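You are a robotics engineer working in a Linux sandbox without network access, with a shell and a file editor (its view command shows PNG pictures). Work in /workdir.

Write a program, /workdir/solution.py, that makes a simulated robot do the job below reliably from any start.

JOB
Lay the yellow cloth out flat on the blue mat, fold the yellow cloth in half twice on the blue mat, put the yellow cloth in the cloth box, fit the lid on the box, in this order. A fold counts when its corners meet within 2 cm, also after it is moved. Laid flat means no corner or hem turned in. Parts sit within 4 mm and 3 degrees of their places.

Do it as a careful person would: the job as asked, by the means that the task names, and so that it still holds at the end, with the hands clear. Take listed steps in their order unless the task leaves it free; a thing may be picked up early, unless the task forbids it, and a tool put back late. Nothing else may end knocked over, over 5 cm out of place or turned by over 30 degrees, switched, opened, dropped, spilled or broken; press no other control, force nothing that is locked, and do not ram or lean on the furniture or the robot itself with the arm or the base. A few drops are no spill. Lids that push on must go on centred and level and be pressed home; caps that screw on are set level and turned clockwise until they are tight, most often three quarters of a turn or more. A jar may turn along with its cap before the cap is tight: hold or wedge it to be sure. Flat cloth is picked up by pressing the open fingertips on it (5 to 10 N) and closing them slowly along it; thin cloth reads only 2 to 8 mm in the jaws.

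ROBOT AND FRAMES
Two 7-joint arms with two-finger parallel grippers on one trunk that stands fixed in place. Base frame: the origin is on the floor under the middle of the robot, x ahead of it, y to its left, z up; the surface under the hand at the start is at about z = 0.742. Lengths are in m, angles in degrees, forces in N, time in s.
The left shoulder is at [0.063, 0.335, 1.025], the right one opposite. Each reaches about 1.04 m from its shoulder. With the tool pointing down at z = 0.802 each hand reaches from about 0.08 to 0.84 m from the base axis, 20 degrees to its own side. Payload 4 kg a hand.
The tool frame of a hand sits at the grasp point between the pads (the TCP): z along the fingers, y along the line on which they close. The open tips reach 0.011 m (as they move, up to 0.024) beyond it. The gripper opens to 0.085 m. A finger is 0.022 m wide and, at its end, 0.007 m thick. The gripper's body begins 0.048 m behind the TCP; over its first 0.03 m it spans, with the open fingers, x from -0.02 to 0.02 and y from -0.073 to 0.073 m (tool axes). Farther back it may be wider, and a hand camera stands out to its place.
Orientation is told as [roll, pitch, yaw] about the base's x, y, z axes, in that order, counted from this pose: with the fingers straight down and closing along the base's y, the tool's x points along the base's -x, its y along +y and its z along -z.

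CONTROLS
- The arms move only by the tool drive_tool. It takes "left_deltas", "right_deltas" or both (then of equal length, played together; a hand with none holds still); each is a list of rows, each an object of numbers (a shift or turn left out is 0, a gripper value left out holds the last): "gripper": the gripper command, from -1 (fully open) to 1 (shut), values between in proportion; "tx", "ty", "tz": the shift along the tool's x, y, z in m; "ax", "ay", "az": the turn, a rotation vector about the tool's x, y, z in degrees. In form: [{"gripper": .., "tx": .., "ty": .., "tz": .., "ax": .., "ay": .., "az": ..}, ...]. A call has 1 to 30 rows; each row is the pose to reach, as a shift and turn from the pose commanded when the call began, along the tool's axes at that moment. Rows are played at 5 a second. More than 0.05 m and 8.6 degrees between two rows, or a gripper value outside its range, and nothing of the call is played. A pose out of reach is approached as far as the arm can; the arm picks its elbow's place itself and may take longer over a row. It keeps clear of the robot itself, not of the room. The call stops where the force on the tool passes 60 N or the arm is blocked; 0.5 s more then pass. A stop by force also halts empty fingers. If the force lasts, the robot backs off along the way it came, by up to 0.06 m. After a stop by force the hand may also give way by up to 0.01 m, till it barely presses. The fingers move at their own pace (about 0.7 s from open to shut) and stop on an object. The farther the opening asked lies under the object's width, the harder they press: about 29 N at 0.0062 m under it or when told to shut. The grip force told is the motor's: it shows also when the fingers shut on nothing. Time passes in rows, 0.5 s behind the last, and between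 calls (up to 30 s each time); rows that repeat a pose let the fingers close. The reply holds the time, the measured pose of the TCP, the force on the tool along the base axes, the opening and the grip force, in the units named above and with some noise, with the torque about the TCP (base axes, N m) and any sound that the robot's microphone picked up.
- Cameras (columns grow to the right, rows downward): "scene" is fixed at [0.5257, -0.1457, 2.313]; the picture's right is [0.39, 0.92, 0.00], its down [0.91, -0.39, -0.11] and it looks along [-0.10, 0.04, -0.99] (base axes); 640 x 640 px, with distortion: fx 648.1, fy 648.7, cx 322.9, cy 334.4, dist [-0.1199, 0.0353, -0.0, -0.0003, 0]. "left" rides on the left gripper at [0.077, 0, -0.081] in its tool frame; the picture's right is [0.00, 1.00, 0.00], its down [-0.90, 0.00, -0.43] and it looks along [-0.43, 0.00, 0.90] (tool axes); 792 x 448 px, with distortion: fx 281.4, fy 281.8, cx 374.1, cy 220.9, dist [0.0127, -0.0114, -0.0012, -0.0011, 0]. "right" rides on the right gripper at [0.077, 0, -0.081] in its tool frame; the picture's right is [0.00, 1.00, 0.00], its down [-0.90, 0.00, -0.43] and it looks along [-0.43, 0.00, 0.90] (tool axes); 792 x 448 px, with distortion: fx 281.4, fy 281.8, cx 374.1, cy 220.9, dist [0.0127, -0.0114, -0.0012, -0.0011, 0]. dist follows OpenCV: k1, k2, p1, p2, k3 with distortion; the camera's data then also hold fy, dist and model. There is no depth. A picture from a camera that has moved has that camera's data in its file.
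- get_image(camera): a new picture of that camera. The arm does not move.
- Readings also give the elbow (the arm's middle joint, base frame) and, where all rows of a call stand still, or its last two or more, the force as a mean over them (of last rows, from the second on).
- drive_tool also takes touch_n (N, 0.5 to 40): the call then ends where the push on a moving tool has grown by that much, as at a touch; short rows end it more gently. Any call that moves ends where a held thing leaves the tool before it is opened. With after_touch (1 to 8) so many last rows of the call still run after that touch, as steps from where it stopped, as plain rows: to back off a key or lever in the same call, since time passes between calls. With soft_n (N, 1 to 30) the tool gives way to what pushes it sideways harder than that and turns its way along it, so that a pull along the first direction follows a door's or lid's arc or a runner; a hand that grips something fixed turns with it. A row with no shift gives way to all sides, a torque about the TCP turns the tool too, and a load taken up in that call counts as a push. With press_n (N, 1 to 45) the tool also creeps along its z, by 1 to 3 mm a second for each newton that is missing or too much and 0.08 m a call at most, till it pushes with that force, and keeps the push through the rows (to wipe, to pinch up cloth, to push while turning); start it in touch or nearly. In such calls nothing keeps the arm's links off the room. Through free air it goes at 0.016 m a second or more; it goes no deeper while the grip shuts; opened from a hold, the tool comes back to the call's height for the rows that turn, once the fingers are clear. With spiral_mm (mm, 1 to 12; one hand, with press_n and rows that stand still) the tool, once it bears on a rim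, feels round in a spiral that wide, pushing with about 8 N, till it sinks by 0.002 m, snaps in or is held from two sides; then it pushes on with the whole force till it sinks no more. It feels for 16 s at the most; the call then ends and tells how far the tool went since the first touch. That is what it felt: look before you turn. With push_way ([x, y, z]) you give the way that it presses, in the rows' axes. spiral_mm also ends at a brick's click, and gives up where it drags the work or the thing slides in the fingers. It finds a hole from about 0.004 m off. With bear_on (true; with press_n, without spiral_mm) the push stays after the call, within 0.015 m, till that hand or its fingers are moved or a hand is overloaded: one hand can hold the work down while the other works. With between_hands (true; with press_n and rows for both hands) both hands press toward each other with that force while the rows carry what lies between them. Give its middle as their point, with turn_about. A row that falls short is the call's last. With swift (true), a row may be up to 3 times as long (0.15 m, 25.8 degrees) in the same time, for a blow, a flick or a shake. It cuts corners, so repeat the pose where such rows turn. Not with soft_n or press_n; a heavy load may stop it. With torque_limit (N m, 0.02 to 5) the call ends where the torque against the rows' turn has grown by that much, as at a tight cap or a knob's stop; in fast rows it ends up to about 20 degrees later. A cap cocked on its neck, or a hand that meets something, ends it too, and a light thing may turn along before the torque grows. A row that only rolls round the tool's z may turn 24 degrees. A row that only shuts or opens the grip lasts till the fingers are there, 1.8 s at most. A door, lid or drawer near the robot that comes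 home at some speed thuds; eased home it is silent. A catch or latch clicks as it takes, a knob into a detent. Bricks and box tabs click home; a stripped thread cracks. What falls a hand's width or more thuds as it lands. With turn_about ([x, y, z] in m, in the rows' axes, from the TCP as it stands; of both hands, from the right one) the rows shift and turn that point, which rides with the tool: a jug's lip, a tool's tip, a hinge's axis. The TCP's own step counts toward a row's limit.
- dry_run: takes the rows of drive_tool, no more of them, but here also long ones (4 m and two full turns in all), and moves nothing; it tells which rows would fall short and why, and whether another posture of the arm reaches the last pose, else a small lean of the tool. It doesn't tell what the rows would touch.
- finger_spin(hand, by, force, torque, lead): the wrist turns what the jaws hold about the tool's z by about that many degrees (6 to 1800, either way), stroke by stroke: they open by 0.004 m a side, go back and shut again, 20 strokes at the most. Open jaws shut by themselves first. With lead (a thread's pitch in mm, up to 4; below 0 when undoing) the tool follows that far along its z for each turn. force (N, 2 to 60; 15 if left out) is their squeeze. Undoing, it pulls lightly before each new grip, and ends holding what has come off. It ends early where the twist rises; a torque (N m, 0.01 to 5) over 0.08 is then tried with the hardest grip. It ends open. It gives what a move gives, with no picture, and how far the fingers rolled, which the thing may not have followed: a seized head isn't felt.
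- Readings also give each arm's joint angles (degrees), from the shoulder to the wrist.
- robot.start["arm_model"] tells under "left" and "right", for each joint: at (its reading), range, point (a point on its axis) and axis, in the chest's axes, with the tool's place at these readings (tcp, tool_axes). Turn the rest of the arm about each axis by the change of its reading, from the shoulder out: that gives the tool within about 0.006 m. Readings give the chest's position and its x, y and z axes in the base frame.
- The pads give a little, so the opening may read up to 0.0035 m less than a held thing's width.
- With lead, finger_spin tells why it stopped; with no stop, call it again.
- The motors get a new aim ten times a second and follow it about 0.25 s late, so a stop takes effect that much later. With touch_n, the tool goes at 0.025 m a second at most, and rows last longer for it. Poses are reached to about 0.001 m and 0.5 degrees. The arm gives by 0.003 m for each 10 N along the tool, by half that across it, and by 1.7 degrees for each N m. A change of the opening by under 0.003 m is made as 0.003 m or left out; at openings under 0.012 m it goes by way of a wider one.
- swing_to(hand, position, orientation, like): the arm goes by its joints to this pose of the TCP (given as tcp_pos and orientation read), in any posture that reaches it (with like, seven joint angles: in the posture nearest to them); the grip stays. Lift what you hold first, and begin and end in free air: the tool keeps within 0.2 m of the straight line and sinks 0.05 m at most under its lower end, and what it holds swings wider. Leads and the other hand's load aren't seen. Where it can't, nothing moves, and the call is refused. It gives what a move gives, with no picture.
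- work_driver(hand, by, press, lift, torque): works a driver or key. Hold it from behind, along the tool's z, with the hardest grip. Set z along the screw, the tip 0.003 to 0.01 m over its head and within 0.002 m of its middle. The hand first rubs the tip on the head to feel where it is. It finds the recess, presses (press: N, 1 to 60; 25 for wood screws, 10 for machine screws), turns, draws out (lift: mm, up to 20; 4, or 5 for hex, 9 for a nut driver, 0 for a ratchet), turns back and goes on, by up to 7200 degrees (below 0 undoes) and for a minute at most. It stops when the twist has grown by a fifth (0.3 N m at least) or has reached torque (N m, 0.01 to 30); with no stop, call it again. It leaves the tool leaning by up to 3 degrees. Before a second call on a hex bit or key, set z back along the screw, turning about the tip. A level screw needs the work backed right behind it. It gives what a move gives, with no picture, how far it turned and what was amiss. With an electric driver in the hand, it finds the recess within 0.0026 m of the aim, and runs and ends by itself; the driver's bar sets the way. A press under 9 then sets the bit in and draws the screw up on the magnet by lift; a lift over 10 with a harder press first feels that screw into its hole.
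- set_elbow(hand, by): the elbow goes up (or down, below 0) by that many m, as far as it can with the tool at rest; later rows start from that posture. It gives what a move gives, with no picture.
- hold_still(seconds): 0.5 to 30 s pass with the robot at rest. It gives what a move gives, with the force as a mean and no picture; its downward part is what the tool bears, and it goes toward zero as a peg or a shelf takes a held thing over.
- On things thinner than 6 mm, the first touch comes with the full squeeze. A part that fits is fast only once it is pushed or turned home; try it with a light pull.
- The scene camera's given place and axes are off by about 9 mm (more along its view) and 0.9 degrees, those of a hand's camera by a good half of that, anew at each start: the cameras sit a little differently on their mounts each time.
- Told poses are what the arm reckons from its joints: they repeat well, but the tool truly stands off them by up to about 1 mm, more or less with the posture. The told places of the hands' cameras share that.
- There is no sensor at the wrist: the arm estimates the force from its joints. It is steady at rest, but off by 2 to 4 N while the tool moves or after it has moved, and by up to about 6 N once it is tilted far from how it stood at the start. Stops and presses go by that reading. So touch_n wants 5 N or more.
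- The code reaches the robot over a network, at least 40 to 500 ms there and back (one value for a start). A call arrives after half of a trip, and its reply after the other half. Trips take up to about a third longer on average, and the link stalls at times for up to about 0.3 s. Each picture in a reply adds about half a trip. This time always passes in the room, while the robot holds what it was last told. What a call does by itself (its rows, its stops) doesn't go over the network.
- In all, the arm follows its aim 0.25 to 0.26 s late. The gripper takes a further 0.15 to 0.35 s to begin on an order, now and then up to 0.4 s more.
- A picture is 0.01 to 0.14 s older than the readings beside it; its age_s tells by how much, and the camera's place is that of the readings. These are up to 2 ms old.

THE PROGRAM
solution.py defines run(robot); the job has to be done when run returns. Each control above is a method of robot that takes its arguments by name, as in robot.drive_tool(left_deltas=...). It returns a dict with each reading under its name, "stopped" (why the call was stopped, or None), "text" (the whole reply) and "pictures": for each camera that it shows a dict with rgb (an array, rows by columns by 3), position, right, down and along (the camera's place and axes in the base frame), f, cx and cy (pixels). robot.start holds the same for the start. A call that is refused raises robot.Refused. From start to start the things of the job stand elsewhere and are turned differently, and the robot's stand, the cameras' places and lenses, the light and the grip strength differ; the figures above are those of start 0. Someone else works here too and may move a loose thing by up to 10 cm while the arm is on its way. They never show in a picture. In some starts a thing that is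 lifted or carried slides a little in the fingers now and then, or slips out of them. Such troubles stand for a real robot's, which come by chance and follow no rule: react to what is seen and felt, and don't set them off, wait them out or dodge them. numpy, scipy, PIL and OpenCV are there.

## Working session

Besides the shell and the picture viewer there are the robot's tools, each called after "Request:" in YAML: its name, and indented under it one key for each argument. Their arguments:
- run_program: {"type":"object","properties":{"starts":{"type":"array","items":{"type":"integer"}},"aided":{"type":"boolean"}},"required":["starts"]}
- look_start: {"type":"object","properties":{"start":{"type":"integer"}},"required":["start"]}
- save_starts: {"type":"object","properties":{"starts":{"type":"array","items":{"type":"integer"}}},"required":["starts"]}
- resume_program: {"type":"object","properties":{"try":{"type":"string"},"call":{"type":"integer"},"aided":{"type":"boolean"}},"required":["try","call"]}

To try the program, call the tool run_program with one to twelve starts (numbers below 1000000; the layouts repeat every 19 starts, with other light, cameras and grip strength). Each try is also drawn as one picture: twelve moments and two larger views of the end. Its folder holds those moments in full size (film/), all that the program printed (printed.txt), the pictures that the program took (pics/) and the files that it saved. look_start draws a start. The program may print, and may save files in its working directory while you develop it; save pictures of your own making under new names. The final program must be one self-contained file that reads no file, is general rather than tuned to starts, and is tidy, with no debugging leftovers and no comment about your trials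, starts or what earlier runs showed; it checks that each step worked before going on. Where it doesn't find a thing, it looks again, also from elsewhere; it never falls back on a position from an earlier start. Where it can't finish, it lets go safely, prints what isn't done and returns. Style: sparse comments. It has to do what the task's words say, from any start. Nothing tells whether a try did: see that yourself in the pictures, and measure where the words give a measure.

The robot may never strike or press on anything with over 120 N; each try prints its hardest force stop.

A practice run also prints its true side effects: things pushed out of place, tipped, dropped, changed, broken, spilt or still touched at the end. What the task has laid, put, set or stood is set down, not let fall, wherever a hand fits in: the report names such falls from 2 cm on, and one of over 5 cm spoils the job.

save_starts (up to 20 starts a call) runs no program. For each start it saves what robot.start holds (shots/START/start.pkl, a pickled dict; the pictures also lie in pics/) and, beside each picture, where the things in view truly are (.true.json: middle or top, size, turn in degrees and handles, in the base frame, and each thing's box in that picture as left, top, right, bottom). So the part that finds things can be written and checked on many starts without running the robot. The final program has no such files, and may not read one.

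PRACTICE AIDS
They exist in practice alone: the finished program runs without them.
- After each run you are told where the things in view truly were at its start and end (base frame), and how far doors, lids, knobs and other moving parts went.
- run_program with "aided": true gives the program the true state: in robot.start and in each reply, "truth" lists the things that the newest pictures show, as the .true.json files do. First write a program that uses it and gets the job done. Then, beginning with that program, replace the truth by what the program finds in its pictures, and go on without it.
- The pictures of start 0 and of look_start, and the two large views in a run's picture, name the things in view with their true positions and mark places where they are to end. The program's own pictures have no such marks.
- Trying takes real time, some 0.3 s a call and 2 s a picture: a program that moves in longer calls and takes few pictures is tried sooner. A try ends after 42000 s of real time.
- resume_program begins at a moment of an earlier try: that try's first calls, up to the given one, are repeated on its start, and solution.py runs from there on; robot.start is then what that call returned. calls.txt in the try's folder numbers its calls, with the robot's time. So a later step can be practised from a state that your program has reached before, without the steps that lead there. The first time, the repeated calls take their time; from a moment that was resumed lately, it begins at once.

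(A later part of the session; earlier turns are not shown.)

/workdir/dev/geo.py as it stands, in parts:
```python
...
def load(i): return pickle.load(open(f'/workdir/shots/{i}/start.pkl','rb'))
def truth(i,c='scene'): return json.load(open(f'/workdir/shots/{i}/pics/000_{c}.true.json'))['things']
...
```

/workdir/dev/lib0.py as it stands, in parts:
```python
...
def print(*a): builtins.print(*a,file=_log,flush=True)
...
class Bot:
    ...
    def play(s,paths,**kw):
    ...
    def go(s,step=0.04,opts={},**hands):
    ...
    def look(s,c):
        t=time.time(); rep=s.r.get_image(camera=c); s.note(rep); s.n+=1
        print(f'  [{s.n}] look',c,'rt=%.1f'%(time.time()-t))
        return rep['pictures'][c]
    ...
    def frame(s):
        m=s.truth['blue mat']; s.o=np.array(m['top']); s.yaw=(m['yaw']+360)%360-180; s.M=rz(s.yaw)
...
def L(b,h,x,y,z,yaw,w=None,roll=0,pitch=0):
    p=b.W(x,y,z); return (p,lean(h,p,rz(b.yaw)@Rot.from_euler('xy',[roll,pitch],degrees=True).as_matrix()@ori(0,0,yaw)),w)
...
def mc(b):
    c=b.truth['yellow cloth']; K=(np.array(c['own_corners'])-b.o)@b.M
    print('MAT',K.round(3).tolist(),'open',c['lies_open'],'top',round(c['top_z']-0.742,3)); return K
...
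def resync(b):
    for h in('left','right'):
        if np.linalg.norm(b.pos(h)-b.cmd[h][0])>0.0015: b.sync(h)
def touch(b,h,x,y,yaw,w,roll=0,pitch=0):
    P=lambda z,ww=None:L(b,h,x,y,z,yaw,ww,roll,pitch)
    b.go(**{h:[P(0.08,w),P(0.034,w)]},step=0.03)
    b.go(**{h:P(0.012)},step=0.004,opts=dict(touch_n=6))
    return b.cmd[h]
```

```bash
cd /workdir; cut -c1-140 runs/007_start11/log.txt | grep -v look; python3 dev/mont.py 300 $(ls runs/007_start11/pics/*.png | tail -n 5 | head -3)
```

```text
MAT [[-0.223, 0.191, 0.001], [-0.167, -0.101, 0.03], [0.129, -0.126, 0.009], [0.127, 0.21, 0.017]] open 0.92 top 0.03
  [2] t=80.8 rt=3.3 left pos [0.5275 0.0772 0.7762] err 0.0011 ori [0.0, 0.0, 92.1] F [-0.2, 0.2, -0.7] w 0.0 28.2  [16, 50, -21, 87, 22, 47
  [3] t=82.3 rt=3.8 left pos [0.5264 0.0774 0.7668] err 0.0129 ori [0.0, 0.0, 92.1] F [-0.7, 0.6, 0.0] w 0.0 27.6 stopped in row 5 (left han
  [4] t=83.1 rt=2.8 left pos [0.5265 0.0774 0.7667] err 0.0029 ori [-0.1, 0.0, 92.1] F [-1.9, 1.3, 4.7] w 0.0 28.3  [16, 51, -20, 88, 22, 46
  [5] t=86.8 rt=13.4 right pos [ 0.4163 -0.0658  0.7774] err 0.0016 ori [0.1, -0.1, -42.9] F [-0.2, 0.3, 1.8] w 0.0 28.6  [29, 40, -12, 106,
  [6] t=88.3 rt=5.1 right pos [ 0.4167 -0.0658  0.7671] err 0.0131 ori [0.0, 0.0, -42.9] F [-0.6, 0.7, 2.0] w 0.0 28.4 stopped in row 5 (rig
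  [7] t=92.6 rt=21.3 right pos [ 0.3144 -0.1756  0.7672] err 0.0006 ori [0.2, 0.0, -42.9] F [2.3, 3.3, 3.8] w 0.0 28.2  [24, 32, -8, 134, 19
  [8] t=94.6 rt=8.0 right pos [ 0.4042 -0.1068  0.8416] err 0.0006 ori [-0.1, 0.1, -7.9] F [-1.3, 1.0, 0.7] w 0.0852 0.0  [14, 33, -26, 109,
MAT [[-0.251, 0.095, -0.057], [-0.268, -0.183, 0.004], [0.049, -0.207, 0.003], [0.042, 0.126, 0.016]] open 0.81 top 0.023
  [10] t=97.0 rt=10.5 right pos [ 0.4441 -0.1023  0.7766] err 0.0006 ori [0.0, 0.1, -63.1] F [0.3, 1.4, 0.4] w 0.0 28.2  [25, 41, -8, 106, 9
  [11] t=98.5 rt=7.3 right pos [ 0.4445 -0.1023  0.7672] err 0.0132 ori [0.0, 0.1, -63.1] F [-0.1, 0.3, 1.9] w 0.0 28.4 stopped in row 5 (ri
  [12] t=102.9 rt=21.2 right pos [ 0.3098 -0.1708  0.7671] err 0.0012 ori [0.2, 0.1, -63.1] F [2.0, 0.8, 3.7] w 0.0 27.8  [28, 32, -6, 134, 
  [13] t=105.2 rt=7.9 right pos [ 0.4047 -0.1066  0.842 ] err 0.0002 ori [0.3, 0.0, -8.1] F [-0.8, 0.0, 0.9] w 0.0848 0.1  [14, 32, -27, 110
MAT [[-0.223, 0.005, -0.195], [-0.267, -0.258, -0.109], [-0.066, -0.186, 0.004], [-0.105, -0.067, 0.009]] open 0.27 top 0.035
  [15] t=107.4 rt=2.0 right pos [ 0.379  -0.0421  0.775 ] err 0.0012 ori [-0.2, -0.1, -22.9] F [0.5, 0.1, 1.8] w 0.0 27.6  [29, 41, -18, 109
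  [16] t=108.8 rt=2.2 right pos [ 0.3793 -0.0425  0.766 ] err 0.0120 ori [-0.2, -0.1, -22.9] F [0.0, -0.3, 3.2] w 0.0 27.1 stopped in row 4 
  [17] t=113.2 rt=16.5 right pos [ 0.3207 -0.1796  0.7659] err 0.0011 ori [0.0, -0.1, -22.9] F [1.0, 4.0, 3.9] w 0.0 27.2  [19, 34, -14, 133
  [18] t=114.8 rt=6.4 right pos [ 0.4037 -0.1058  0.842 ] err 0.0011 ori [-0.2, -0.1, -8.1] F [-0.1, -0.6, 0.9] w 0.0852 0.0  [13, 33, -29, 
MAT [[-0.26, -0.183, -0.369], [-0.273, -0.269, -0.181], [-0.16, -0.172, 0.002], [-0.252, -0.09, -0.04]] open 0.11 top 0.031
  [20] t=116.0 rt=4.1 left pos [0.5283 0.0776 0.8452] err 0.0032 ori [-0.1, 0.1, 92.1] F [0.4, 0.5, -0.3] w 0.0 28.7  [15, 44, -23, 84, 19, 
  [21] t=119.4 rt=10.1 left pos [ 0.4077 -0.0108  0.834 ] err 0.1982 ori [3.2, 2.0, 115.7] F [10.9, 15.1, -1.8] w 0.0 28.0  [8, 55, -62, 95,
clock: 119.4
left_tcp_pos: [0.4077, -0.0108, 0.834]
left_orientation: [3.2, 2.0, 115.7]
left_force: [10.9, 15.1, -1.8]
left_wrist_torque: [-1.95, 1.6, 0.9]
left_grip_width: 0.0
left_grasp_force: 28.0
left_joint angles: [7.7, 54.9, -62.5, 94.8, 50.7, 61.9, -19.8]
left_elbow: [0.399, 0.293, 1.2721]
left hand out of reach, approached as far as the arm can: row 6 (row 6: the arm would meet the other arm; short by 0.009 m and 1.0 degrees)
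right_tcp_pos: [0.3987, -0.1117, 0.8413]
right_orientation: [3.0, -1.8, -7.8]
right_force: [-11.5, -13.5, 2.7]
right_wrist_torque: [2.02, -1.58, 0.04]
right_grip_width: 0.0852
right_grasp_force: 0.2
right_joint angles: [10.2, 31.0, -29.9, 114.2, 23.6, 37.2, 117.5]
right_elbow: [0.272, -0.298, 1.3871]
left joints allow a turn about the tool's z of: [210.0, -10.0]
chest position: [0.0001, 0.0001, 1.0248]
chest axes: [[1.0, 0.0, 0.0], [0.0, 1.0, 0.0], [0.0, 0.0, 1.0]]
```

View /tmp/a.png

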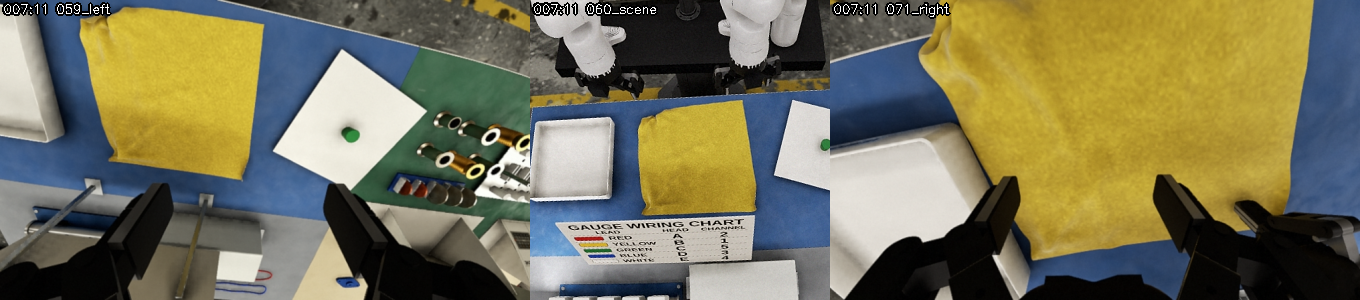

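```bash
cd /workdir; cat >> dev/lib0.py <<'E'
def ext(w): return np.interp(w,[0,0.02,0.03,0.04,0.06,0.085],[0,-0.0002,-0.0007,-0.0016,-0.005,-0.013])
def slide(b,h,p,R,w0,w1,depth,dw=0.005):
    n=max(2,int(abs(w1-w0)/dw)); ws=[w0+(w1-w0)*k/n for k in range(1,n+1)]
    ws=[(w if w>0.0119 else (0.0 if w1<w0 else 0.012)) for w in ws]
    rows=[(p+[0,0,-depth+ext(w)-ext(w0)+0.0004*(k%2)],R,w) for k,w in enumerate([w0]+ws)]
    return b.play({h:rows+rows[-1:]*2})
E
cat > dev/e6.py <<'E'
def run(robot):
    b=Bot(robot); b.look('scene'); b.frame(); K=mc(b)
    b.go(right=L(b,'right',-0.1,-0.35,0.3,-30))
    def view(h,x,y,yaw):
        b.go(**{h:[(b.cmd[h][0]+[0,0,0.04],),L(b,h,x,y,0.09,yaw,0.085)]}); resync(b); b.look(h); return mc(b)
    for yaw,inset in ((45,0.035),(135,0.035)):
        x,y=K[0,0]+inset*.707,K[0,1]-inset*.707
        p,R=touch(b,'left',x,y,yaw,0.03)
        slide(b,'left',p,R,0.03,0,0.002); b.look('left')
        b.go(left=(p+[0,0,0.05],R),step=0.01); b.look('left'); mc(b)
        b.go(left=(p,R),step=0.01)
        slide(b,'left',p,R,0,0.045,0.002); K=view('left',x+0.02,y,20)
    p,R=touch(b,'left',K[3,0]-0.018,K[3,1]-0.018,135,0.0)
    slide(b,'left',p,R,0,0.06,0.002); K=view('left',K[3,0]-0.01,K[3,1]-0.02,20)
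    b.go(left=L(b,'left',-0.08,0.3,0.33,10,0.085))
    for k,(dx,dy,yaw) in enumerate(((0.012,0.012,-45),(0.02,0.03,-10))):
        p,R=touch(b,'right',K[1,0]+dx,K[1,1]+dy,yaw,0.0)
        slide(b,'right',p,R,0,0.07,0.002); K=view('right',-0.16,-0.1,-10)
E
cat dev/lib0.py dev/e6.py > solution.py
```

```text
(no output)
```

Request:
resume_program:
  try: "005_start11"
  call: 44
  aided: true

```text
start 11: the program ran to its end; ended at 155 s after 38 calls; force stops 0; side effects: none; picture: runs/008_start11/film.png
truly, at the start (base frame, m): yellow cloth middle [0.54, -0.019, 0.762], its own corners [[0.499, -0.015, 0.743], [0.465, -0.084, 0.748], [0.551, -0.105, 0.748], [0.639, 0.129, 0.743]], 26% lying open; blue mat top [0.531, -0.002, 0.742], turned -178.0 degrees; cloth box top [0.498, -0.348, 0.746], turned -88.0 degrees; box lid middle [0.465, 0.425, 0.761], turned -106.0 degrees; cloth box middle [0.498, -0.348, 0.764], turned -88.0 degrees
truly, at the end (base frame, m): yellow cloth middle [0.491, 0.039, 0.743], its own corners [[0.305, 0.195, 0.748], [0.352, -0.125, 0.771], [0.677, -0.115, 0.744], [0.653, 0.226, 0.754]], 96% lying open; blue mat top [0.531, -0.002, 0.742], turned -178.0 degrees; cloth box top [0.498, -0.348, 0.746], turned -88.0 degrees; box lid middle [0.465, 0.425, 0.761], turned -106.0 degrees; cloth box middle [0.498, -0.348, 0.764], turned -88.0 degrees
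```

```bash
cd /workdir; cut -c1-118 runs/008_start11/log.txt | grep -E "MAT|w 0.00[0-9]+ |w 0.04"; python3 dev/mont.py 330 $(ls runs/008_start11/pics/*.png | tail -n 9)
```

```text
MAT [[-0.223, 0.191, 0.001], [-0.167, -0.101, 0.03], [0.129, -0.126, 0.009], [0.127, 0.21, 0.017]] open 0.92 top 0.03
  [5] t=87.0 rt=9.2 left pos [0.326  0.1566 0.767 ] err 0.0017 ori [0.2, 0.1, 46.9] F [0.2, 2.1, 4.6] w 0.0008 34.4  [
  [7] t=89.6 rt=8.5 left pos [0.3247 0.1562 0.8156] err 0.0016 ori [0.3, 0.1, 46.9] F [0.5, 0.1, -0.7] w 0.0008 35.3  
MAT [[-0.214, 0.181, 0.041], [-0.172, -0.103, 0.027], [0.136, -0.123, 0.004], [0.113, 0.216, 0.017]] open 0.89 top 0.0
  [9] t=91.5 rt=6.8 left pos [0.3248 0.1557 0.7673] err 0.0015 ori [0.2, 0.1, 46.9] F [-0.4, -0.1, 3.3] w 0.0008 35.3 
  [10] t=94.8 rt=12.2 left pos [0.3257 0.1557 0.7644] err 0.0020 ori [-0.2, 0.0, 46.9] F [0.4, 2.4, 7.2] w 0.0456 0.6 
MAT [[-0.224, 0.189, 0.001], [-0.171, -0.103, 0.027], [0.136, -0.123, 0.004], [0.113, 0.216, 0.016]] open 0.9 top 0.02
  [15] t=105.8 rt=13.7 left pos [0.3258 0.1545 0.7673] err 0.0019 ori [-0.4, 0.0, 136.9] F [-0.1, 1.6, 4.4] w 0.0019 3
  [17] t=107.6 rt=7.2 left pos [0.3256 0.1543 0.8166] err 0.0009 ori [-0.4, 0.0, 136.9] F [0.6, 2.0, -2.0] w 0.0019 34
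MAT [[-0.216, 0.193, 0.061], [-0.172, -0.1, 0.027], [0.136, -0.123, 0.004], [0.107, 0.218, 0.017]] open 0.87 top 0.061
  [19] t=109.4 rt=6.2 left pos [0.3258 0.1547 0.7673] err 0.0007 ori [-0.4, 0.0, 136.9] F [0.2, 0.4, 1.8] w 0.0019 34.
  [20] t=113.0 rt=11.1 left pos [0.3262 0.1548 0.7648] err 0.0022 ori [-0.3, 0.5, 137.2] F [0.5, 0.0, 4.4] w 0.0451 0.
MAT [[-0.221, 0.191, 0.005], [-0.172, -0.101, 0.027], [0.136, -0.123, 0.004], [0.107, 0.218, 0.017]] open 0.89 top 0.0
MAT [[-0.196, 0.229, 0.006], [-0.161, -0.091, 0.028], [0.157, -0.103, 0.001], [0.154, 0.244, 0.012]] open 0.96 top 0.0
MAT [[-0.214, 0.213, 0.006], [-0.186, -0.107, 0.028], [0.141, -0.118, 0.001], [0.135, 0.225, 0.012]] open 0.96 top 0.0
MAT [[-0.219, 0.205, 0.006], [-0.183, -0.117, 0.029], [0.142, -0.118, 0.002], [0.13, 0.224, 0.012]] open 0.96 top 0.02
```

View /tmp/a.png

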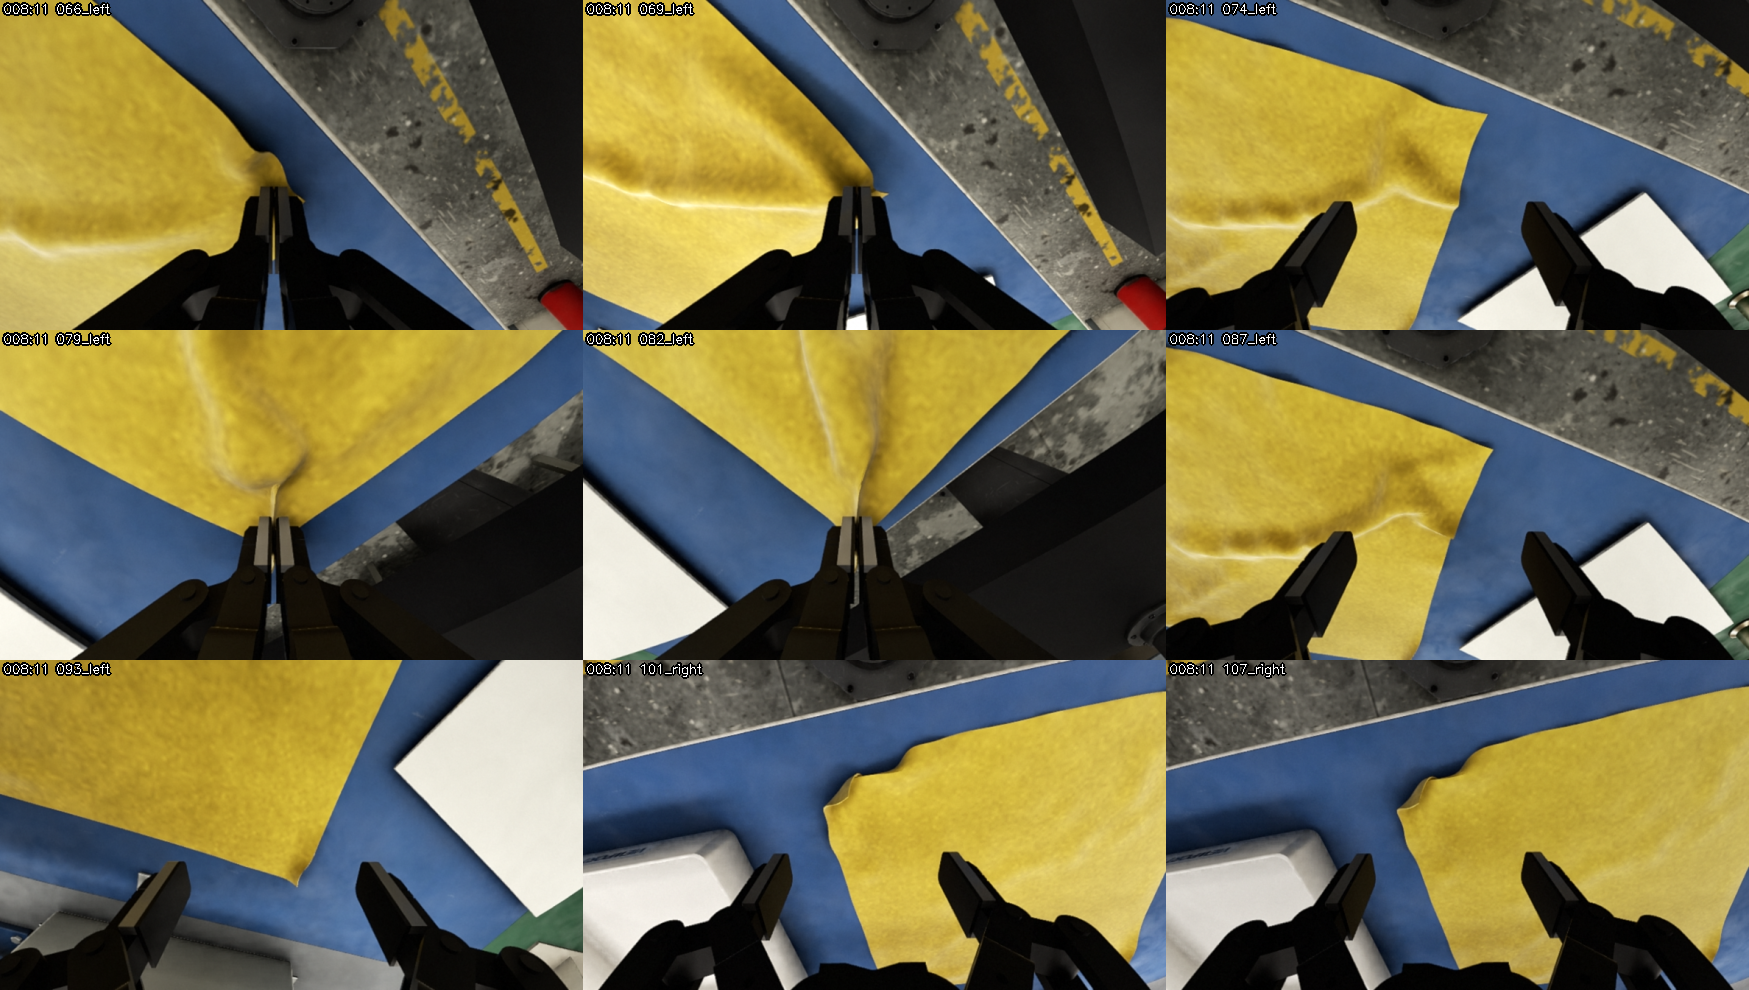

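```bash
mkdir -p /workdir/src; cd /workdir; cat > src/a_base.py <<'E'
"""Lay the cloth flat, fold it twice, put it in its box and fit the lid.

Places are in the mat's frame: origin at its middle, x away from the robot, y to the left,
z the height over the mat. A hand's place is that of its closed fingertips.
"""
import cv2
import numpy as np
from scipy.optimize import least_squares
from scipy.spatial.transform import Rotation

HANDS = ("left", "right")
SIDE = {"left": 1, "right": -1}
OTHER = {"left": "right", "right": "left"}

TABLE_Z = 0.742
MAT = (0.487, 1.02)
CLOTH = 0.35
BOX, BOX_HEIGHT = 0.25, 0.045
LID, LID_HEIGHT = 0.254, 0.010

TIP = 0.025
WRIST = 0.335
UPPER_ARM, FOREARM = 0.421, 0.314
OPEN = 0.085
DOWN = np.diag([-1.0, 1.0, -1.0])


class Trouble(Exception):
    """A step did not work; it may be tried again."""


def heading(degrees):
    return np.array([np.cos(np.radians(degrees)), np.sin(np.radians(degrees))])


def bearing(v):
    return np.degrees(np.arctan2(v[1], v[0]))


def norm(v):
    return np.linalg.norm(v, axis=-1)


def unit(v):
    return v / np.maximum(norm(v), 1e-9)[..., None]


def across(v):
    return np.stack([-v[..., 1], v[..., 0]], -1)


def wrap(angle, period):
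    return (angle + period / 2) % period - period / 2


def turn_z(degrees):
    return Rotation.from_euler("z", degrees, degrees=True).as_matrix()


def at_height(xy, z):
    xy = np.asarray(xy, float)
    return np.concatenate([xy, np.broadcast_to(np.asarray(z, float)[..., None], xy.shape[:-1] + (1,))], -1)


class Frame:
    """The mat's frame within the base frame."""

    def __init__(self):
        self.origin, self.axes = np.array([0.0, 0.0, TABLE_Z]), np.eye(3)

    def shift(self, centre, yaw):
        self.origin, self.axes = self.to_base(at_height(centre, 0)), self.axes @ turn_z(yaw)

    def to_base(self, points):
        return self.origin + np.asarray(points) @ self.axes.T

    def from_base(self, points):
        return (np.asarray(points) - self.origin) @ self.axes


# ---------------------------------------------------------------- moving

def spot(xy=None, z=None, yaw=None, grip=None, tilt=None):
    """A waypoint; what is left out stays. tilt: degrees that the wrist leans toward x and y."""
    nan = np.nan
    return np.array([*((nan, nan) if xy is None else xy[:2]), nan if z is None else z, nan if yaw is None else yaw,
                     *((nan, nan) if tilt is None else tilt), nan if grip is None else grip], float)


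def finger_shortfall(width):
    """How much less far the tips reach at this opening than when shut."""
    return np.interp(width, [0, 0.02, 0.03, 0.04, 0.06, OPEN], [0, 0.0002, 0.0007, 0.0016, 0.005, 0.013])


class Arms:
    def __init__(self, robot, frame):
        self.robot, self.frame, self.reply = robot, frame, robot.start
        chest = np.array(robot.start["chest position"])
        self.shoulder = {h: chest + robot.start["arm_model"][h]["point"][1] for h in HANDS}
        self.aim, self.at = {}, {}
        self.adopt()

    def measured(self, hand):
        turn = Rotation.from_euler("xyz", self.reply[hand + "_orientation"], degrees=True).as_matrix()
        return np.array(self.reply[hand + "_tcp_pos"], float), turn @ DOWN

    def tip(self, hand):
        position, axes = self.measured(hand)
        return self.frame.from_base(position + TIP * axes[:, 2])

    def width(self, hand):
        return self.reply[hand + "_grip_width"]

    def force(self, hand):
        return np.array(self.reply[hand + "_force"]) @ self.frame.axes

    def adopt(self, hands=HANDS):
        """Take the measured poses as the commanded ones."""
        for h in hands:
            self.aim[h] = self.measured(h)
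            turn = self.frame.axes.T @ self.aim[h][1] @ DOWN
            lean = np.degrees(np.arccos(np.clip(turn[2, 2], -1, 1))) * unit(turn[:2, 2])
            yaw = bearing((self.leaning(lean).T @ turn)[:, 0])
            near, grip = (self.at[h][3], self.at[h][6]) if h in self.at else (0.0, self.width(h))
            self.at[h] = spot(self.tip(h), self.tip(h)[2], near + wrap(yaw - near, 360), grip, lean)

    @staticmethod
    def leaning(tilt):
        return Rotation.from_rotvec([-tilt[1], tilt[0], 0], degrees=True).as_matrix()

    def reaches(self, hand, tip, axes):
        arm = tip - WRIST * axes[:, 2] - self.shoulder[hand]
        length = norm(arm)
        if length > 0.72:
            return False
        at_wrist = np.arccos(np.clip((length ** 2 + FOREARM ** 2 - UPPER_ARM ** 2) / (2 * length * FOREARM), -1, 1))
        return np.degrees(np.arccos(arm @ axes[:, 2] / length) - at_wrist) < 102

    def solve(self, hand, s):
        """The TCP's pose for a waypoint, leaning toward the shoulder as far as the reach needs."""
        tip = self.frame.to_base(s[:3])
        home = unit(self.frame.from_base(self.shoulder[hand])[:2] - s[:2])

        def axes(lean):
            return self.frame.axes @ self.leaning(s[4:6] + lean * home) @ turn_z(s[3]) @ DOWN

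        low, high = 0.0, 0.0 if self.reaches(hand, tip, axes(0)) else 70.0
        while high - low > 0.1:
            middle = (low + high) / 2
            low, high = (low, middle) if self.reaches(hand, tip, axes(middle)) else (middle, high)
        return tip - TIP * axes(high)[:, 2], axes(high)

    def level_tilt(self, hand, xy, yaw):
        """The least lean that reaches xy and keeps both fingertips on the mat, or None."""
        tip = self.frame.to_base(at_height(xy, 0))
        for lean in sorted(range(-16, 17, 2), key=abs):
            tilt = lean * heading(yaw)
            if self.reaches(hand, tip, self.frame.axes @ self.leaning(tilt * 0.9) @ turn_z(yaw) @ DOWN):
                return tilt
        return None

    def move(self, paths, step=0.045, **options):
        """Lead hands through their waypoints together. Returns whether a touch ended the move."""
        paths = {h: [p] if isinstance(p, np.ndarray) else list(p) for h, p in paths.items()}
        track = {h: [self.at[h]] for h in paths}
        for k in range(max(len(p) for p in paths.values())):
            ends = {h: p[min(k, len(p) - 1)] for h, p in paths.items()}
            ends = {h: np.where(np.isnan(e), track[h][-1], e) for h, e in ends.items()}
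            count = max(self.row_count(h, track[h][-1], ends[h], step) for h in paths)
            for h in paths:
                track[h] += list(np.linspace(track[h][-1], ends[h], count + 1)[1:])
        total = len(next(iter(track.values())))
        for first in range(1, total, 30):
            if self.play({h: t[first:first + 30] for h, t in track.items()}, options):
                return True
        return False

    def row_count(self, hand, a, b, step):
        count = max(1, int(np.ceil(max(norm(b[:3] - a[:3]) / step, norm(b[3:6] - a[3:6]) / 7.5) - 1e-6)))
        while count < 200:
            poses = [self.solve(hand, s) for s in np.linspace(a, b, count + 1)]
            if all(norm(q[0] - p[0]) < 0.047 and np.trace(p[1].T @ q[1]) > 1 + 2 * np.cos(np.radians(7.8))
                   for p, q in zip(poses, poses[1:])):
                break
            count += 1 + count // 8
        return count

    def play(self, track, options):
        rows, ends = {}, {}
        for h, spots in track.items():
            position, axes = self.aim[h]
            rows[h + "_deltas"] = []
            for s in spots:
                ends[h] = self.solve(h, s)
                delta = [*(axes.T @ (ends[h][0] - position)),
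                         *Rotation.from_matrix(axes.T @ ends[h][1]).as_rotvec(degrees=True),
                         np.clip(1 - 2 * s[6] / OPEN, -1, 1)]
                rows[h + "_deltas"].append(dict(zip(("tx", "ty", "tz", "ax", "ay", "az", "gripper"), map(float, delta))))
        self.reply = self.robot.drive_tool(**rows, **options)
        stopped = self.reply["stopped"]
        for h, spots in track.items():
            self.aim[h], self.at[h] = ends[h], spots[-1].copy()
        dbg_move(self, track, options)  #DBG
        short = [h for h in track if norm(self.measured(h)[0] - ends[h][0]) > 0.015]
        if stopped or short:
            self.adopt(track)
            if stopped and "touch_n" in options and "as was asked" in stopped:
                return True
            raise Trouble(stopped or f"the {short[0]} hand fell short")
        for h in track:
            if self.at[h][2] > 0.04 and norm(self.force(h)) < 5 and norm(self.measured(h)[0] - ends[h][0]) > 0.0015:
                self.aim[h] = (self.measured(h)[0], ends[h][1])
        return False

    def wait(self, seconds):
        self.reply = self.robot.hold_still(seconds=seconds)

    def swing_home(self, hand):
        """Bring the arm into a posture with its elbow out and room to turn the wrist."""
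        side = SIDE[hand]
        position = self.shoulder[hand] + [0.32, -0.02 * side, 0.04]
        self.reply = self.robot.swing_to(hand=hand, position=[float(v) for v in position],
                                         orientation=[0, 0, 30 * side], like=[-38, 14, -50, 98, 11, 73, 130])
        self.at[hand][3] = 30 * side
        self.adopt([hand])


# ---------------------------------------------------------------- seeing

def yellowness(rgb):
    return (np.minimum(rgb[..., 0], rgb[..., 1]) - rgb[..., 2]) / (rgb.sum(-1) + 45)


def blueness(rgb):
    return np.minimum(rgb[..., 2] - rgb[..., 0], 2.5 * (rgb[..., 2] - rgb[..., 1])) / (rgb.sum(-1) + 45)


def greenness(rgb):
    return (rgb[..., 1] - np.maximum(rgb[..., 0], rgb[..., 2])) / (rgb.sum(-1) + 45)


def paleness(rgb):
    return rgb.min(-1) / (rgb.max(-1) + 40)


class View:
    """A picture with its camera. mount: the camera's error (shift, turn), in its own axes."""

    def __init__(self, picture, frame, mount, hand=None):
        self.rgb = np.asarray(picture["rgb"], np.float32)
        self.frame, self.mount, self.hand = frame, mount, hand
        self.told = np.array(picture["position"]), np.array([picture[k] for k in ("right", "down", "along")])
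        self.focal = np.array([picture["f"], picture.get("fy", picture["f"])])
        self.centre = np.array([picture["cx"], picture["cy"]])
        self.dist = np.array(picture.get("dist", np.zeros(5)), float)
        self.clear = np.ones(self.rgb.shape[:2], np.float32)
        if hand:
            self.mask_fingers()

    def mask_fingers(self):
        rgb = cv2.blur(self.rgb, (3, 3))
        dark = (rgb.max(-1) < 125) & (blueness(rgb) < 0.1) & (yellowness(rgb) < 0.12) & (greenness(rgb) < 0.1)
        dark[:int(self.centre[1] + 0.1 * self.focal[1])] = False
        self.clear[cv2.dilate(cv2.morphologyEx(dark.astype(np.uint8), cv2.MORPH_OPEN, np.ones((7, 7))), np.ones((7, 7))) > 0] = 0

    def pose(self):
        position, axes = self.told
        return (self.frame.from_base(position + self.mount[:3] @ axes),
                Rotation.from_rotvec(self.mount[3:]).as_matrix() @ axes @ self.frame.axes)

    def project(self, points):
        position, axes = self.pose()
        c = (np.asarray(points) - position) @ axes.T
        depth = np.maximum(c[..., 2], 1e-3)
        x, y = c[..., 0] / depth, c[..., 1] / depth
        k1, k2, p1, p2, k3 = self.dist
        r2 = x * x + y * y
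        gain = 1 + r2 * (k1 + r2 * (k2 + r2 * k3))
        pixels = np.stack([x * gain + 2 * p1 * x * y + p2 * (r2 + 2 * x * x),
                           y * gain + p1 * (r2 + 2 * y * y) + 2 * p2 * x * y], -1) * self.focal + self.centre
        return np.where((r2 < 2.8)[..., None], pixels, -99.0)

    def sample(self, points):
        """Colours at a 2D array of places, and whether each is in plain sight."""
        pixels = self.project(points).astype(np.float32)
        return (cv2.remap(self.rgb, pixels, None, cv2.INTER_LINEAR, borderMode=cv2.BORDER_REPLICATE),
                cv2.remap(self.clear, pixels, None, cv2.INTER_LINEAR) > 0.99)

    def sight(self, points):
        """Lines of sight to places, in the camera's axes."""
        position, axes = self.pose()
        return (points - position) @ axes.T

    def land(self, sights, z):
        position, axes = self.pose()
        rays = sights @ axes
        return position[:2] + rays[..., :2] * ((z - position[2]) / rays[..., 2])[..., None]


class Grid:
    """Square cells on a level plane; rows run along x, columns along y."""

    def __init__(self, low, high, cell):
        self.low, self.cell = np.array(low, float), cell
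        self.xy = np.stack(np.meshgrid(*[np.arange(a, b, cell) for a, b in zip(low, high)], indexing="ij"), -1)

    def place(self, row_column):
        return self.low + np.asarray(row_column) * self.cell

    def share(self, views, test, z=0.0):
        """For each cell, the share of the views that see it in which it passes the test; NaN if unseen."""
        hits, seen = 0.0, 0.0
        for view in views:
            rgb, clear = view.sample(at_height(self.xy, z))
            hits, seen = hits + (test(rgb) & clear), seen + clear
        return np.where(seen > 0, hits / np.maximum(seen, 1), np.nan)


class Slab:
    """A level rectangle with upright sides from foot to top."""

    def __init__(self, centre, yaw, size, foot, top):
        self.centre, self.yaw, self.size = np.array(centre, float), float(yaw), np.ones(2) * size
        self.foot, self.top = foot, top

    def sides(self):
        for k in range(4):
            yield heading(self.yaw + 90 * k), self.size[k % 2] / 2, self.size[1 - k % 2] / 2

    def corners(self):
        return np.array([self.centre + out * reach + across(out) * half for out, reach, half in self.sides()])


def best_rectangle(grid, share, size, yaws, allowed=True):
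    """Centre, yaw and score of the rectangle that best covers the share and ends where it ends."""
    signed = np.nan_to_num(2 * share - 1).astype(np.float32)
    radius = int((np.hypot(*size) / 2 + 0.04) / grid.cell)
    offsets = np.stack(np.mgrid[-radius:radius + 1, -radius:radius + 1], -1) * grid.cell
    best = (None, 0.0, -1.0)
    for yaw in yaws:
        beyond = np.maximum(abs(offsets @ heading(yaw)) - size[0] / 2, abs(offsets @ heading(yaw + 90)) - size[1] / 2)
        inside, ring = (beyond < 0) & (beyond > -0.03), (beyond > 0) & (beyond < 0.03)
        kernel = (inside / inside.sum() - ring / ring.sum()) / 4 + (beyond < 0) / (beyond < 0).sum() / 2
        score = np.where(allowed, cv2.filter2D(signed, -1, kernel.astype(np.float32), borderType=cv2.BORDER_CONSTANT), -1)
        peak = np.unravel_index(np.argmax(score), score.shape)
        if score[peak] > best[2]:
            best = (grid.place(peak), yaw, float(score[peak]))
    return best


def outline_marks(views, slab, tone, step, span):
    """Where each view shows the slab's outline: (view, side, height, lines of sight)."""
    marks = []
    offsets = np.linspace(-span - 0.004, span + 0.004, int((span + 0.004) / 0.00025) + 1)
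    for view in views:
        eye = view.pose()[0]
        for k, (out, reach, half) in enumerate(slab.sides()):
            z = slab.foot if (eye[:2] - slab.centre) @ out > reach else slab.top
            line = slab.centre + out * reach + np.linspace(0.02 - half, half - 0.02, 24)[:, None] * across(out)
            rgb, clear = view.sample(at_height(line[:, None] + offsets[:, None] * out, z))
            level = tone(rgb)
            drop = level[:, :-16] - level[:, 16:]
            found = []
            for i, j in enumerate(drop.argmax(1)):
                if drop[i, j] > step and clear[i, j:j + 17].all():
                    slope = np.maximum(-np.diff(level[i, j:j + 17]), 0) ** 2
                    found.append(line[i] + out * (slope @ (offsets[j:j + 16] + 0.00025) / slope.sum()))
            if len(found) >= 4:
                marks.append((view, k, z, view.sight(at_height(found, z))))
    return marks


def outline_gaps(marks, slab):
    sides = list(slab.sides())
    return np.concatenate([(view.land(sights, z) - slab.centre) @ sides[k][0] - sides[k][1] for view, k, z, sights in marks])


def fit_slabs(jobs, mounts=()):
    """Fit slabs to their outlines, and with them the given camera mounts.

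    jobs: (slab, views, tone, step). Returns for each the share of its marks that lie on the outline."""
    slabs = [job[0] for job in jobs]
    sizes = [s.size.copy() for s in slabs]
    quality = [0.0] * len(jobs)
    for span in (0.02, 0.008, 0.004):
        marks = [outline_marks(views, slab, tone, step, span) for slab, views, tone, step in jobs]
        if any(len({m[1] for m in found}) < 3 for found in marks):
            return [0.0] * len(jobs)

        def residuals(v):
            priors = []
            for i, slab in enumerate(slabs):
                slab.centre, slab.yaw, slab.size = v[4 * i:4 * i + 2] / 1000, v[4 * i + 2], sizes[i] + v[4 * i + 3] / 1000
                priors.append(v[4 * i + 3])
            for i, mount in enumerate(mounts):
                mount[:] = v[4 * len(slabs) + 6 * i:][:6] / 1000
                priors += list(mount / ([0.005] * 3 + [0.01] * 3))
            return np.concatenate([outline_gaps(m, s) / 0.001 for m, s in zip(marks, slabs)] + [priors])

        start = np.concatenate([[*s.centre * 1000, s.yaw, 0] for s in slabs] + [m * 1000 for m in mounts])
        residuals(least_squares(residuals, start, loss="soft_l1" if span > 0.01 else "cauchy", max_nfev=40).x)
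        quality = [float(np.mean(abs(outline_gaps(m, s)) < 0.002)) * min(1.0, sum(len(x[3]) for x in m) / 50)
                   for m, s in zip(marks, slabs)]
    return quality


def whiteness(rgb):
    return rgb.min(-1) / 255


def is_pale(rgb):
    return paleness(rgb) > 0.55


def locate_mat(views):
    grid = Grid((0.0, -0.9), (1.15, 0.9), 0.008)
    centre, yaw, score = best_rectangle(grid, grid.share(views, lambda c: blueness(c) > 0.1), MAT, range(-20, 21))
    return Slab(centre, yaw, MAT, 0, 0) if score > 0.1 else None


def locate_lid(views):
    grid = Grid((-0.36, -0.66), (0.36, 0.7), 0.005)
    green = np.nan_to_num(grid.share(views, lambda c: greenness(c) > 0.1, 0.025)) > 0.45
    centre, yaw, score = best_rectangle(grid, grid.share(views, is_pale, LID_HEIGHT), (LID, LID), range(-45, 45, 3),
                                        cv2.dilate(green.astype(np.uint8), np.ones((7, 7))) > 0)
    return Slab(centre, yaw, LID, LID_HEIGHT, LID_HEIGHT) if score > 0.5 else None


def locate_box(views, lid):
    grid = Grid((-0.36, -0.66), (0.36, 0.66), 0.005)
    allowed = (abs(grid.xy[..., 0]) < 0.2) & (abs(grid.xy[..., 1]) < 0.5) & (norm(grid.xy - lid.centre) > 0.18)
    share = grid.share(views, lambda c: is_pale(c) | (yellowness(c) > 0.12), BOX_HEIGHT * 0.7)
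    pale = np.nan_to_num(grid.share(views, is_pale, BOX_HEIGHT * 0.7))
    allowed &= cv2.blur(pale, (48, 48)) > 0.3
    centre, yaw, score = best_rectangle(grid, share, (BOX, BOX), range(-45, 45, 3), allowed)
    return Slab(centre, yaw, BOX, 0.002, BOX_HEIGHT) if score > 0.45 else None

E
cat > src/dbg.py <<'E'

import time as _time, json as _json, traceback as _tb
_log = open("log.txt", "w")
_T = {}
_N = [0]
def dbg(*a):
    print(*[np.round(x, 4).tolist() if isinstance(x, (np.ndarray, float)) else x for x in a], file=_log, flush=True)
def dbg_note(reply):
    for t in reply.get("truth") or []:
        _T[t["name"] + (" top" if "top" in t and t["name"] != "blue mat" else "")] = t
def dbg_move(arms, track, options):
    r = arms.reply
    for h in track:
        dbg(f"    #{_N[0]} t={r['clock']:.1f} {h[0]}", arms.tip(h), "err %.4f" % norm(arms.measured(h)[0] - arms.aim[h][0]), "yaw %.0f" % arms.at[h][3],
            "F", np.round(arms.force(h), 1), "w", r[h + "_grip_width"], r[h + "_grasp_force"], "q", np.round(r[h + "_joint angles"]).astype(int).tolist(), (r["stopped"] or "")[:110])
    extra = [l for l in r["text"].split("\n") if "sound" in l or "reach" in l or "heard" in l]
    if extra: dbg("    !!", extra)
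def dbg_truth(frame, what="yellow cloth"):
    t = _T.get(what)
    if t is None: return None
    if what == "yellow cloth":
        k = frame.from_base(np.array(t["own_corners"]))
        dbg("  TRUE cloth", np.round(k, 3), "open", t["lies_open"], "top %.3f" % (t["top_z"] - TABLE_Z)); return k
    c = frame.from_base(np.array(t.get("centre", t.get("top"))))
    dbg("  TRUE", what, c, "yaw %.1f" % wrap(t["yaw"] - bearing(frame.axes[:, 0]), 90), "tilt", t.get("tilt")); return c
class DbgRobot:
    def __init__(self, robot):
        self._r, self.start, self.Refused = robot, robot.start, robot.Refused
        dbg_note(robot.start)
    def __getattr__(self, name):
        def call(**kw):
            _N[0] += 1
            rep = getattr(self._r, name)(**kw); dbg_note(rep); return rep
        return call
def dbg_map(name, job, views, marks=(), lines=(), low=(-0.3, -0.3), high=(0.26, 0.36)):
    g = Grid(low, high, 0.001); ims = []
    for v in views:
        rgb, clear = v.sample(at_height(g.xy, 0)); im = np.ascontiguousarray((rgb * np.where(clear, 1, 0.5)[..., None])[..., ::-1].astype(np.uint8))
        px = lambda p: tuple(int(round(x)) for x in ((np.asarray(p)[:2] - g.low) / g.cell)[::-1])
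        for l in lines: cv2.polylines(im, [np.array([px(p) for p in l])], True, (0, 0, 255), 1)
        for i, m in enumerate(marks): cv2.circle(im, px(m), 5, (0, 0, 255) if i == 0 else (255, 0, 255), 1)
        ims.append(im)
    cv2.imwrite(f"m{_N[0]:03d}_{name}.jpg", np.hstack(ims), [1, 92])
def dbg_state(job):
    _json.dump(dict(origin=job.frame.origin.tolist(), axes=job.frame.axes.tolist(), mounts={k: v.tolist() for k, v in job.mounts.items()}), open("state.json", "w"))
E
cat > /tmp/t.py <<'E'
import sys,time; sys.path.insert(0,'/workdir/dev')
from geo import load,truth
exec(open('/workdir/src/a_base.py').read())
for i in range(19):
    t0=time.time(); s=load(i); T=truth(i); fr=Frame()
    V={c:View(s['pictures'][c],fr,np.zeros(6),None if c=='scene' else c) for c in s['pictures']}
    mat=locate_mat([V['scene']]); m=[t for t in T if t['name']=='blue mat'][0]
    e0=mat.centre-m['top'][:2]
    q=fit_slabs([(mat,[V['left'],V['right']],blueness,0.08)])
    print(i,'mat',(e0*1000).round(),((mat.centre-m['top'][:2])*1000).round(),round(wrap(mat.yaw-m['yaw'],90),1),np.round(q,2),end=' ')
    fr.shift(mat.centre,mat.yaw); vs=[V['left'],V['right']]
    lid=locate_lid(vs); box=locate_box(vs,lid) if lid else None
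    for o,n in((lid,'box lid'),(box,'cloth box')):
        if o is None: print(n,'NONE',end=' '); continue
        t=[t for t in T if t['name']==n and 'centre' in t][0]; c=fr.from_base(t['centre'])[:2]; e0=o.centre-c
        q=fit_slabs([(o,vs,whiteness,0.15)]); print('|',n,(e0*1000).round(),((o.centre-c)*1000).round(),round(wrap(o.yaw+mat.yaw-t['yaw'],90),1),np.round(q,2),end=' ')
    print('%.1fs'%(time.time()-t0))
E
python3 /tmp/t.py
```

```text
0 mat [ 3. 37.] [ 3. 37.] 0.0 [0.] | box lid [3. 2.] [0. 4.] 0.2 [0.84] | cloth box [12.  7.] [1. 1.] 0.1 [1.] 0.7s
1 mat [ -4. -20.] [7. 2.] 0.2 [0.77] | box lid [4. 1.] [3. 1.] 0.5 [0.94] | cloth box [8. 1.] [3. 1.] -0.8 [0.96] 0.6s
2 mat [ -2. -14.] [2. 0.] 0.7 [0.91] | box lid [-1.  1.] [-1. -1.] -0.5 [0.73] | cloth box [-3. 10.] [0. 0.] 0.8 [0.77] 0.6s
3 mat [ 7. 11.] [0. 2.] -0.2 [0.89] | box lid [-14. -28.] [-14. -27.] 0.5 [0.9] | cloth box [0. 1.] [-5. -0.] 0.4 [1.] 0.5s
4 mat [  4. -19.] [6. 3.] 0.5 [0.82] | box lid [ 4. -1.] [ 7. -2.] 0.2 [0.69] | cloth box [-1.  8.] [-3.  4.] 0.0 [0.96] 0.5s
5 mat [ -6. -13.] [-11. -12.] -0.4 [0.66] | box lid [-7. -4.] [-6. -4.] 0.3 [0.93] | cloth box [-2.  3.] [-6. -7.] 0.3 [0.87] 0.5s
6 mat [-23.  20.] [-1.  7.] -0.5 [0.72] | box lid [ 2. -1.] [5. 2.] -0.4 [0.66] | cloth box [ 2. -8.] [-6. -8.] -1.0 [0.77] 0.6s
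7 mat [-24.  46.] [-24.  46.] 0.0 [0.] | box lid [-3. -3.] [-1. -2.] -1.0 [0.9] | cloth box [3. 1.] [-5.  4.] 0.4 [1.] 0.5s
8 mat [ 2. -5.] [ 3. -5.] 0.4 [0.89] | box lid [ 4. -7.] [-0. -6.] 0.5 [0.86] | cloth box [15. -1.] [ 6. -9.] 0.2 [1.] 0.5s
9 mat [ 4. 11.] [ 4. -5.] -0.5 [0.84] | box lid [3. 3.] [ 4. -2.] 0.2 [0.75] | cloth box [-2. -6.] [ 3. -7.] -0.1 [0.85] 0.5s
10 mat [3. 4.] [ 2. -2.] -0.4 [0.96] | box lid [-3. -3.] [-3. -6.] 0.1 [0.72] | cloth box [4. 7.] [0. 1.] -0.6 [0.93] 0.6s
11 mat [21.  6.] [21.  6.] 1.0 [0.] | box lid [-5.  0.] [-6. -2.] -1.1 [0.91] | cloth box [-3.  4.] [-3.  2.] 0.9 [0.99] 0.7s
12 mat [9. 0.] [-1. -4.] -0.5 [0.69] | box lid [ -1. -12.] [ -2. -12.] 0.0 [0.77] | cloth box [ 5. -0.] [ 2. -2.] -0.3 [0.78] 0.7s
13 mat [-8. -5.] [-10.   1.] -0.2 [0.86] | box lid [-1. -1.] [ -4. -13.] -0.8 [1.] | cloth box [1. 0.] [-5. -2.] -0.4 [0.89] 0.7s
14 mat [-7.  7.] [-13.  -1.] 0.3 [0.86] | box lid [-6. -6.] [-4. -4.] 0.6 [1.] | cloth box [-7. -2.] [-9. -0.] 0.3 [1.] 0.6s
15 mat [-24.  10.] [ 3. -1.] -0.2 [0.78] | box lid [ 4. -3.] [ 5. -3.] 0.1 [0.74] | cloth box [ 3. -2.] [-1. -2.] -0.3 [0.84] 0.6s
16 mat [-17. -17.] [-4.  8.] 0.7 [0.88] | box lid [-6. -2.] [-4.  3.] -0.0 [1.] | cloth box [ 6. -3.] [ 3. -7.] 1.0 [0.64] 0.7s
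17 mat [-9.  9.] [ 1. -6.] -0.4 [0.84] | box lid [-2. -4.] [-0. -6.] 0.2 [0.86] | cloth box [-8.  8.] [-6. -0.] -0.4 [0.8] 0.6s
18 mat [4. 1.] [5. 9.] 0.8 [0.69] | box lid [-1.  3.] [5. 5.] 0.5 [0.92] | cloth box [5. 3.] [4. 3.] 0.2 [1.] 0.7s
```

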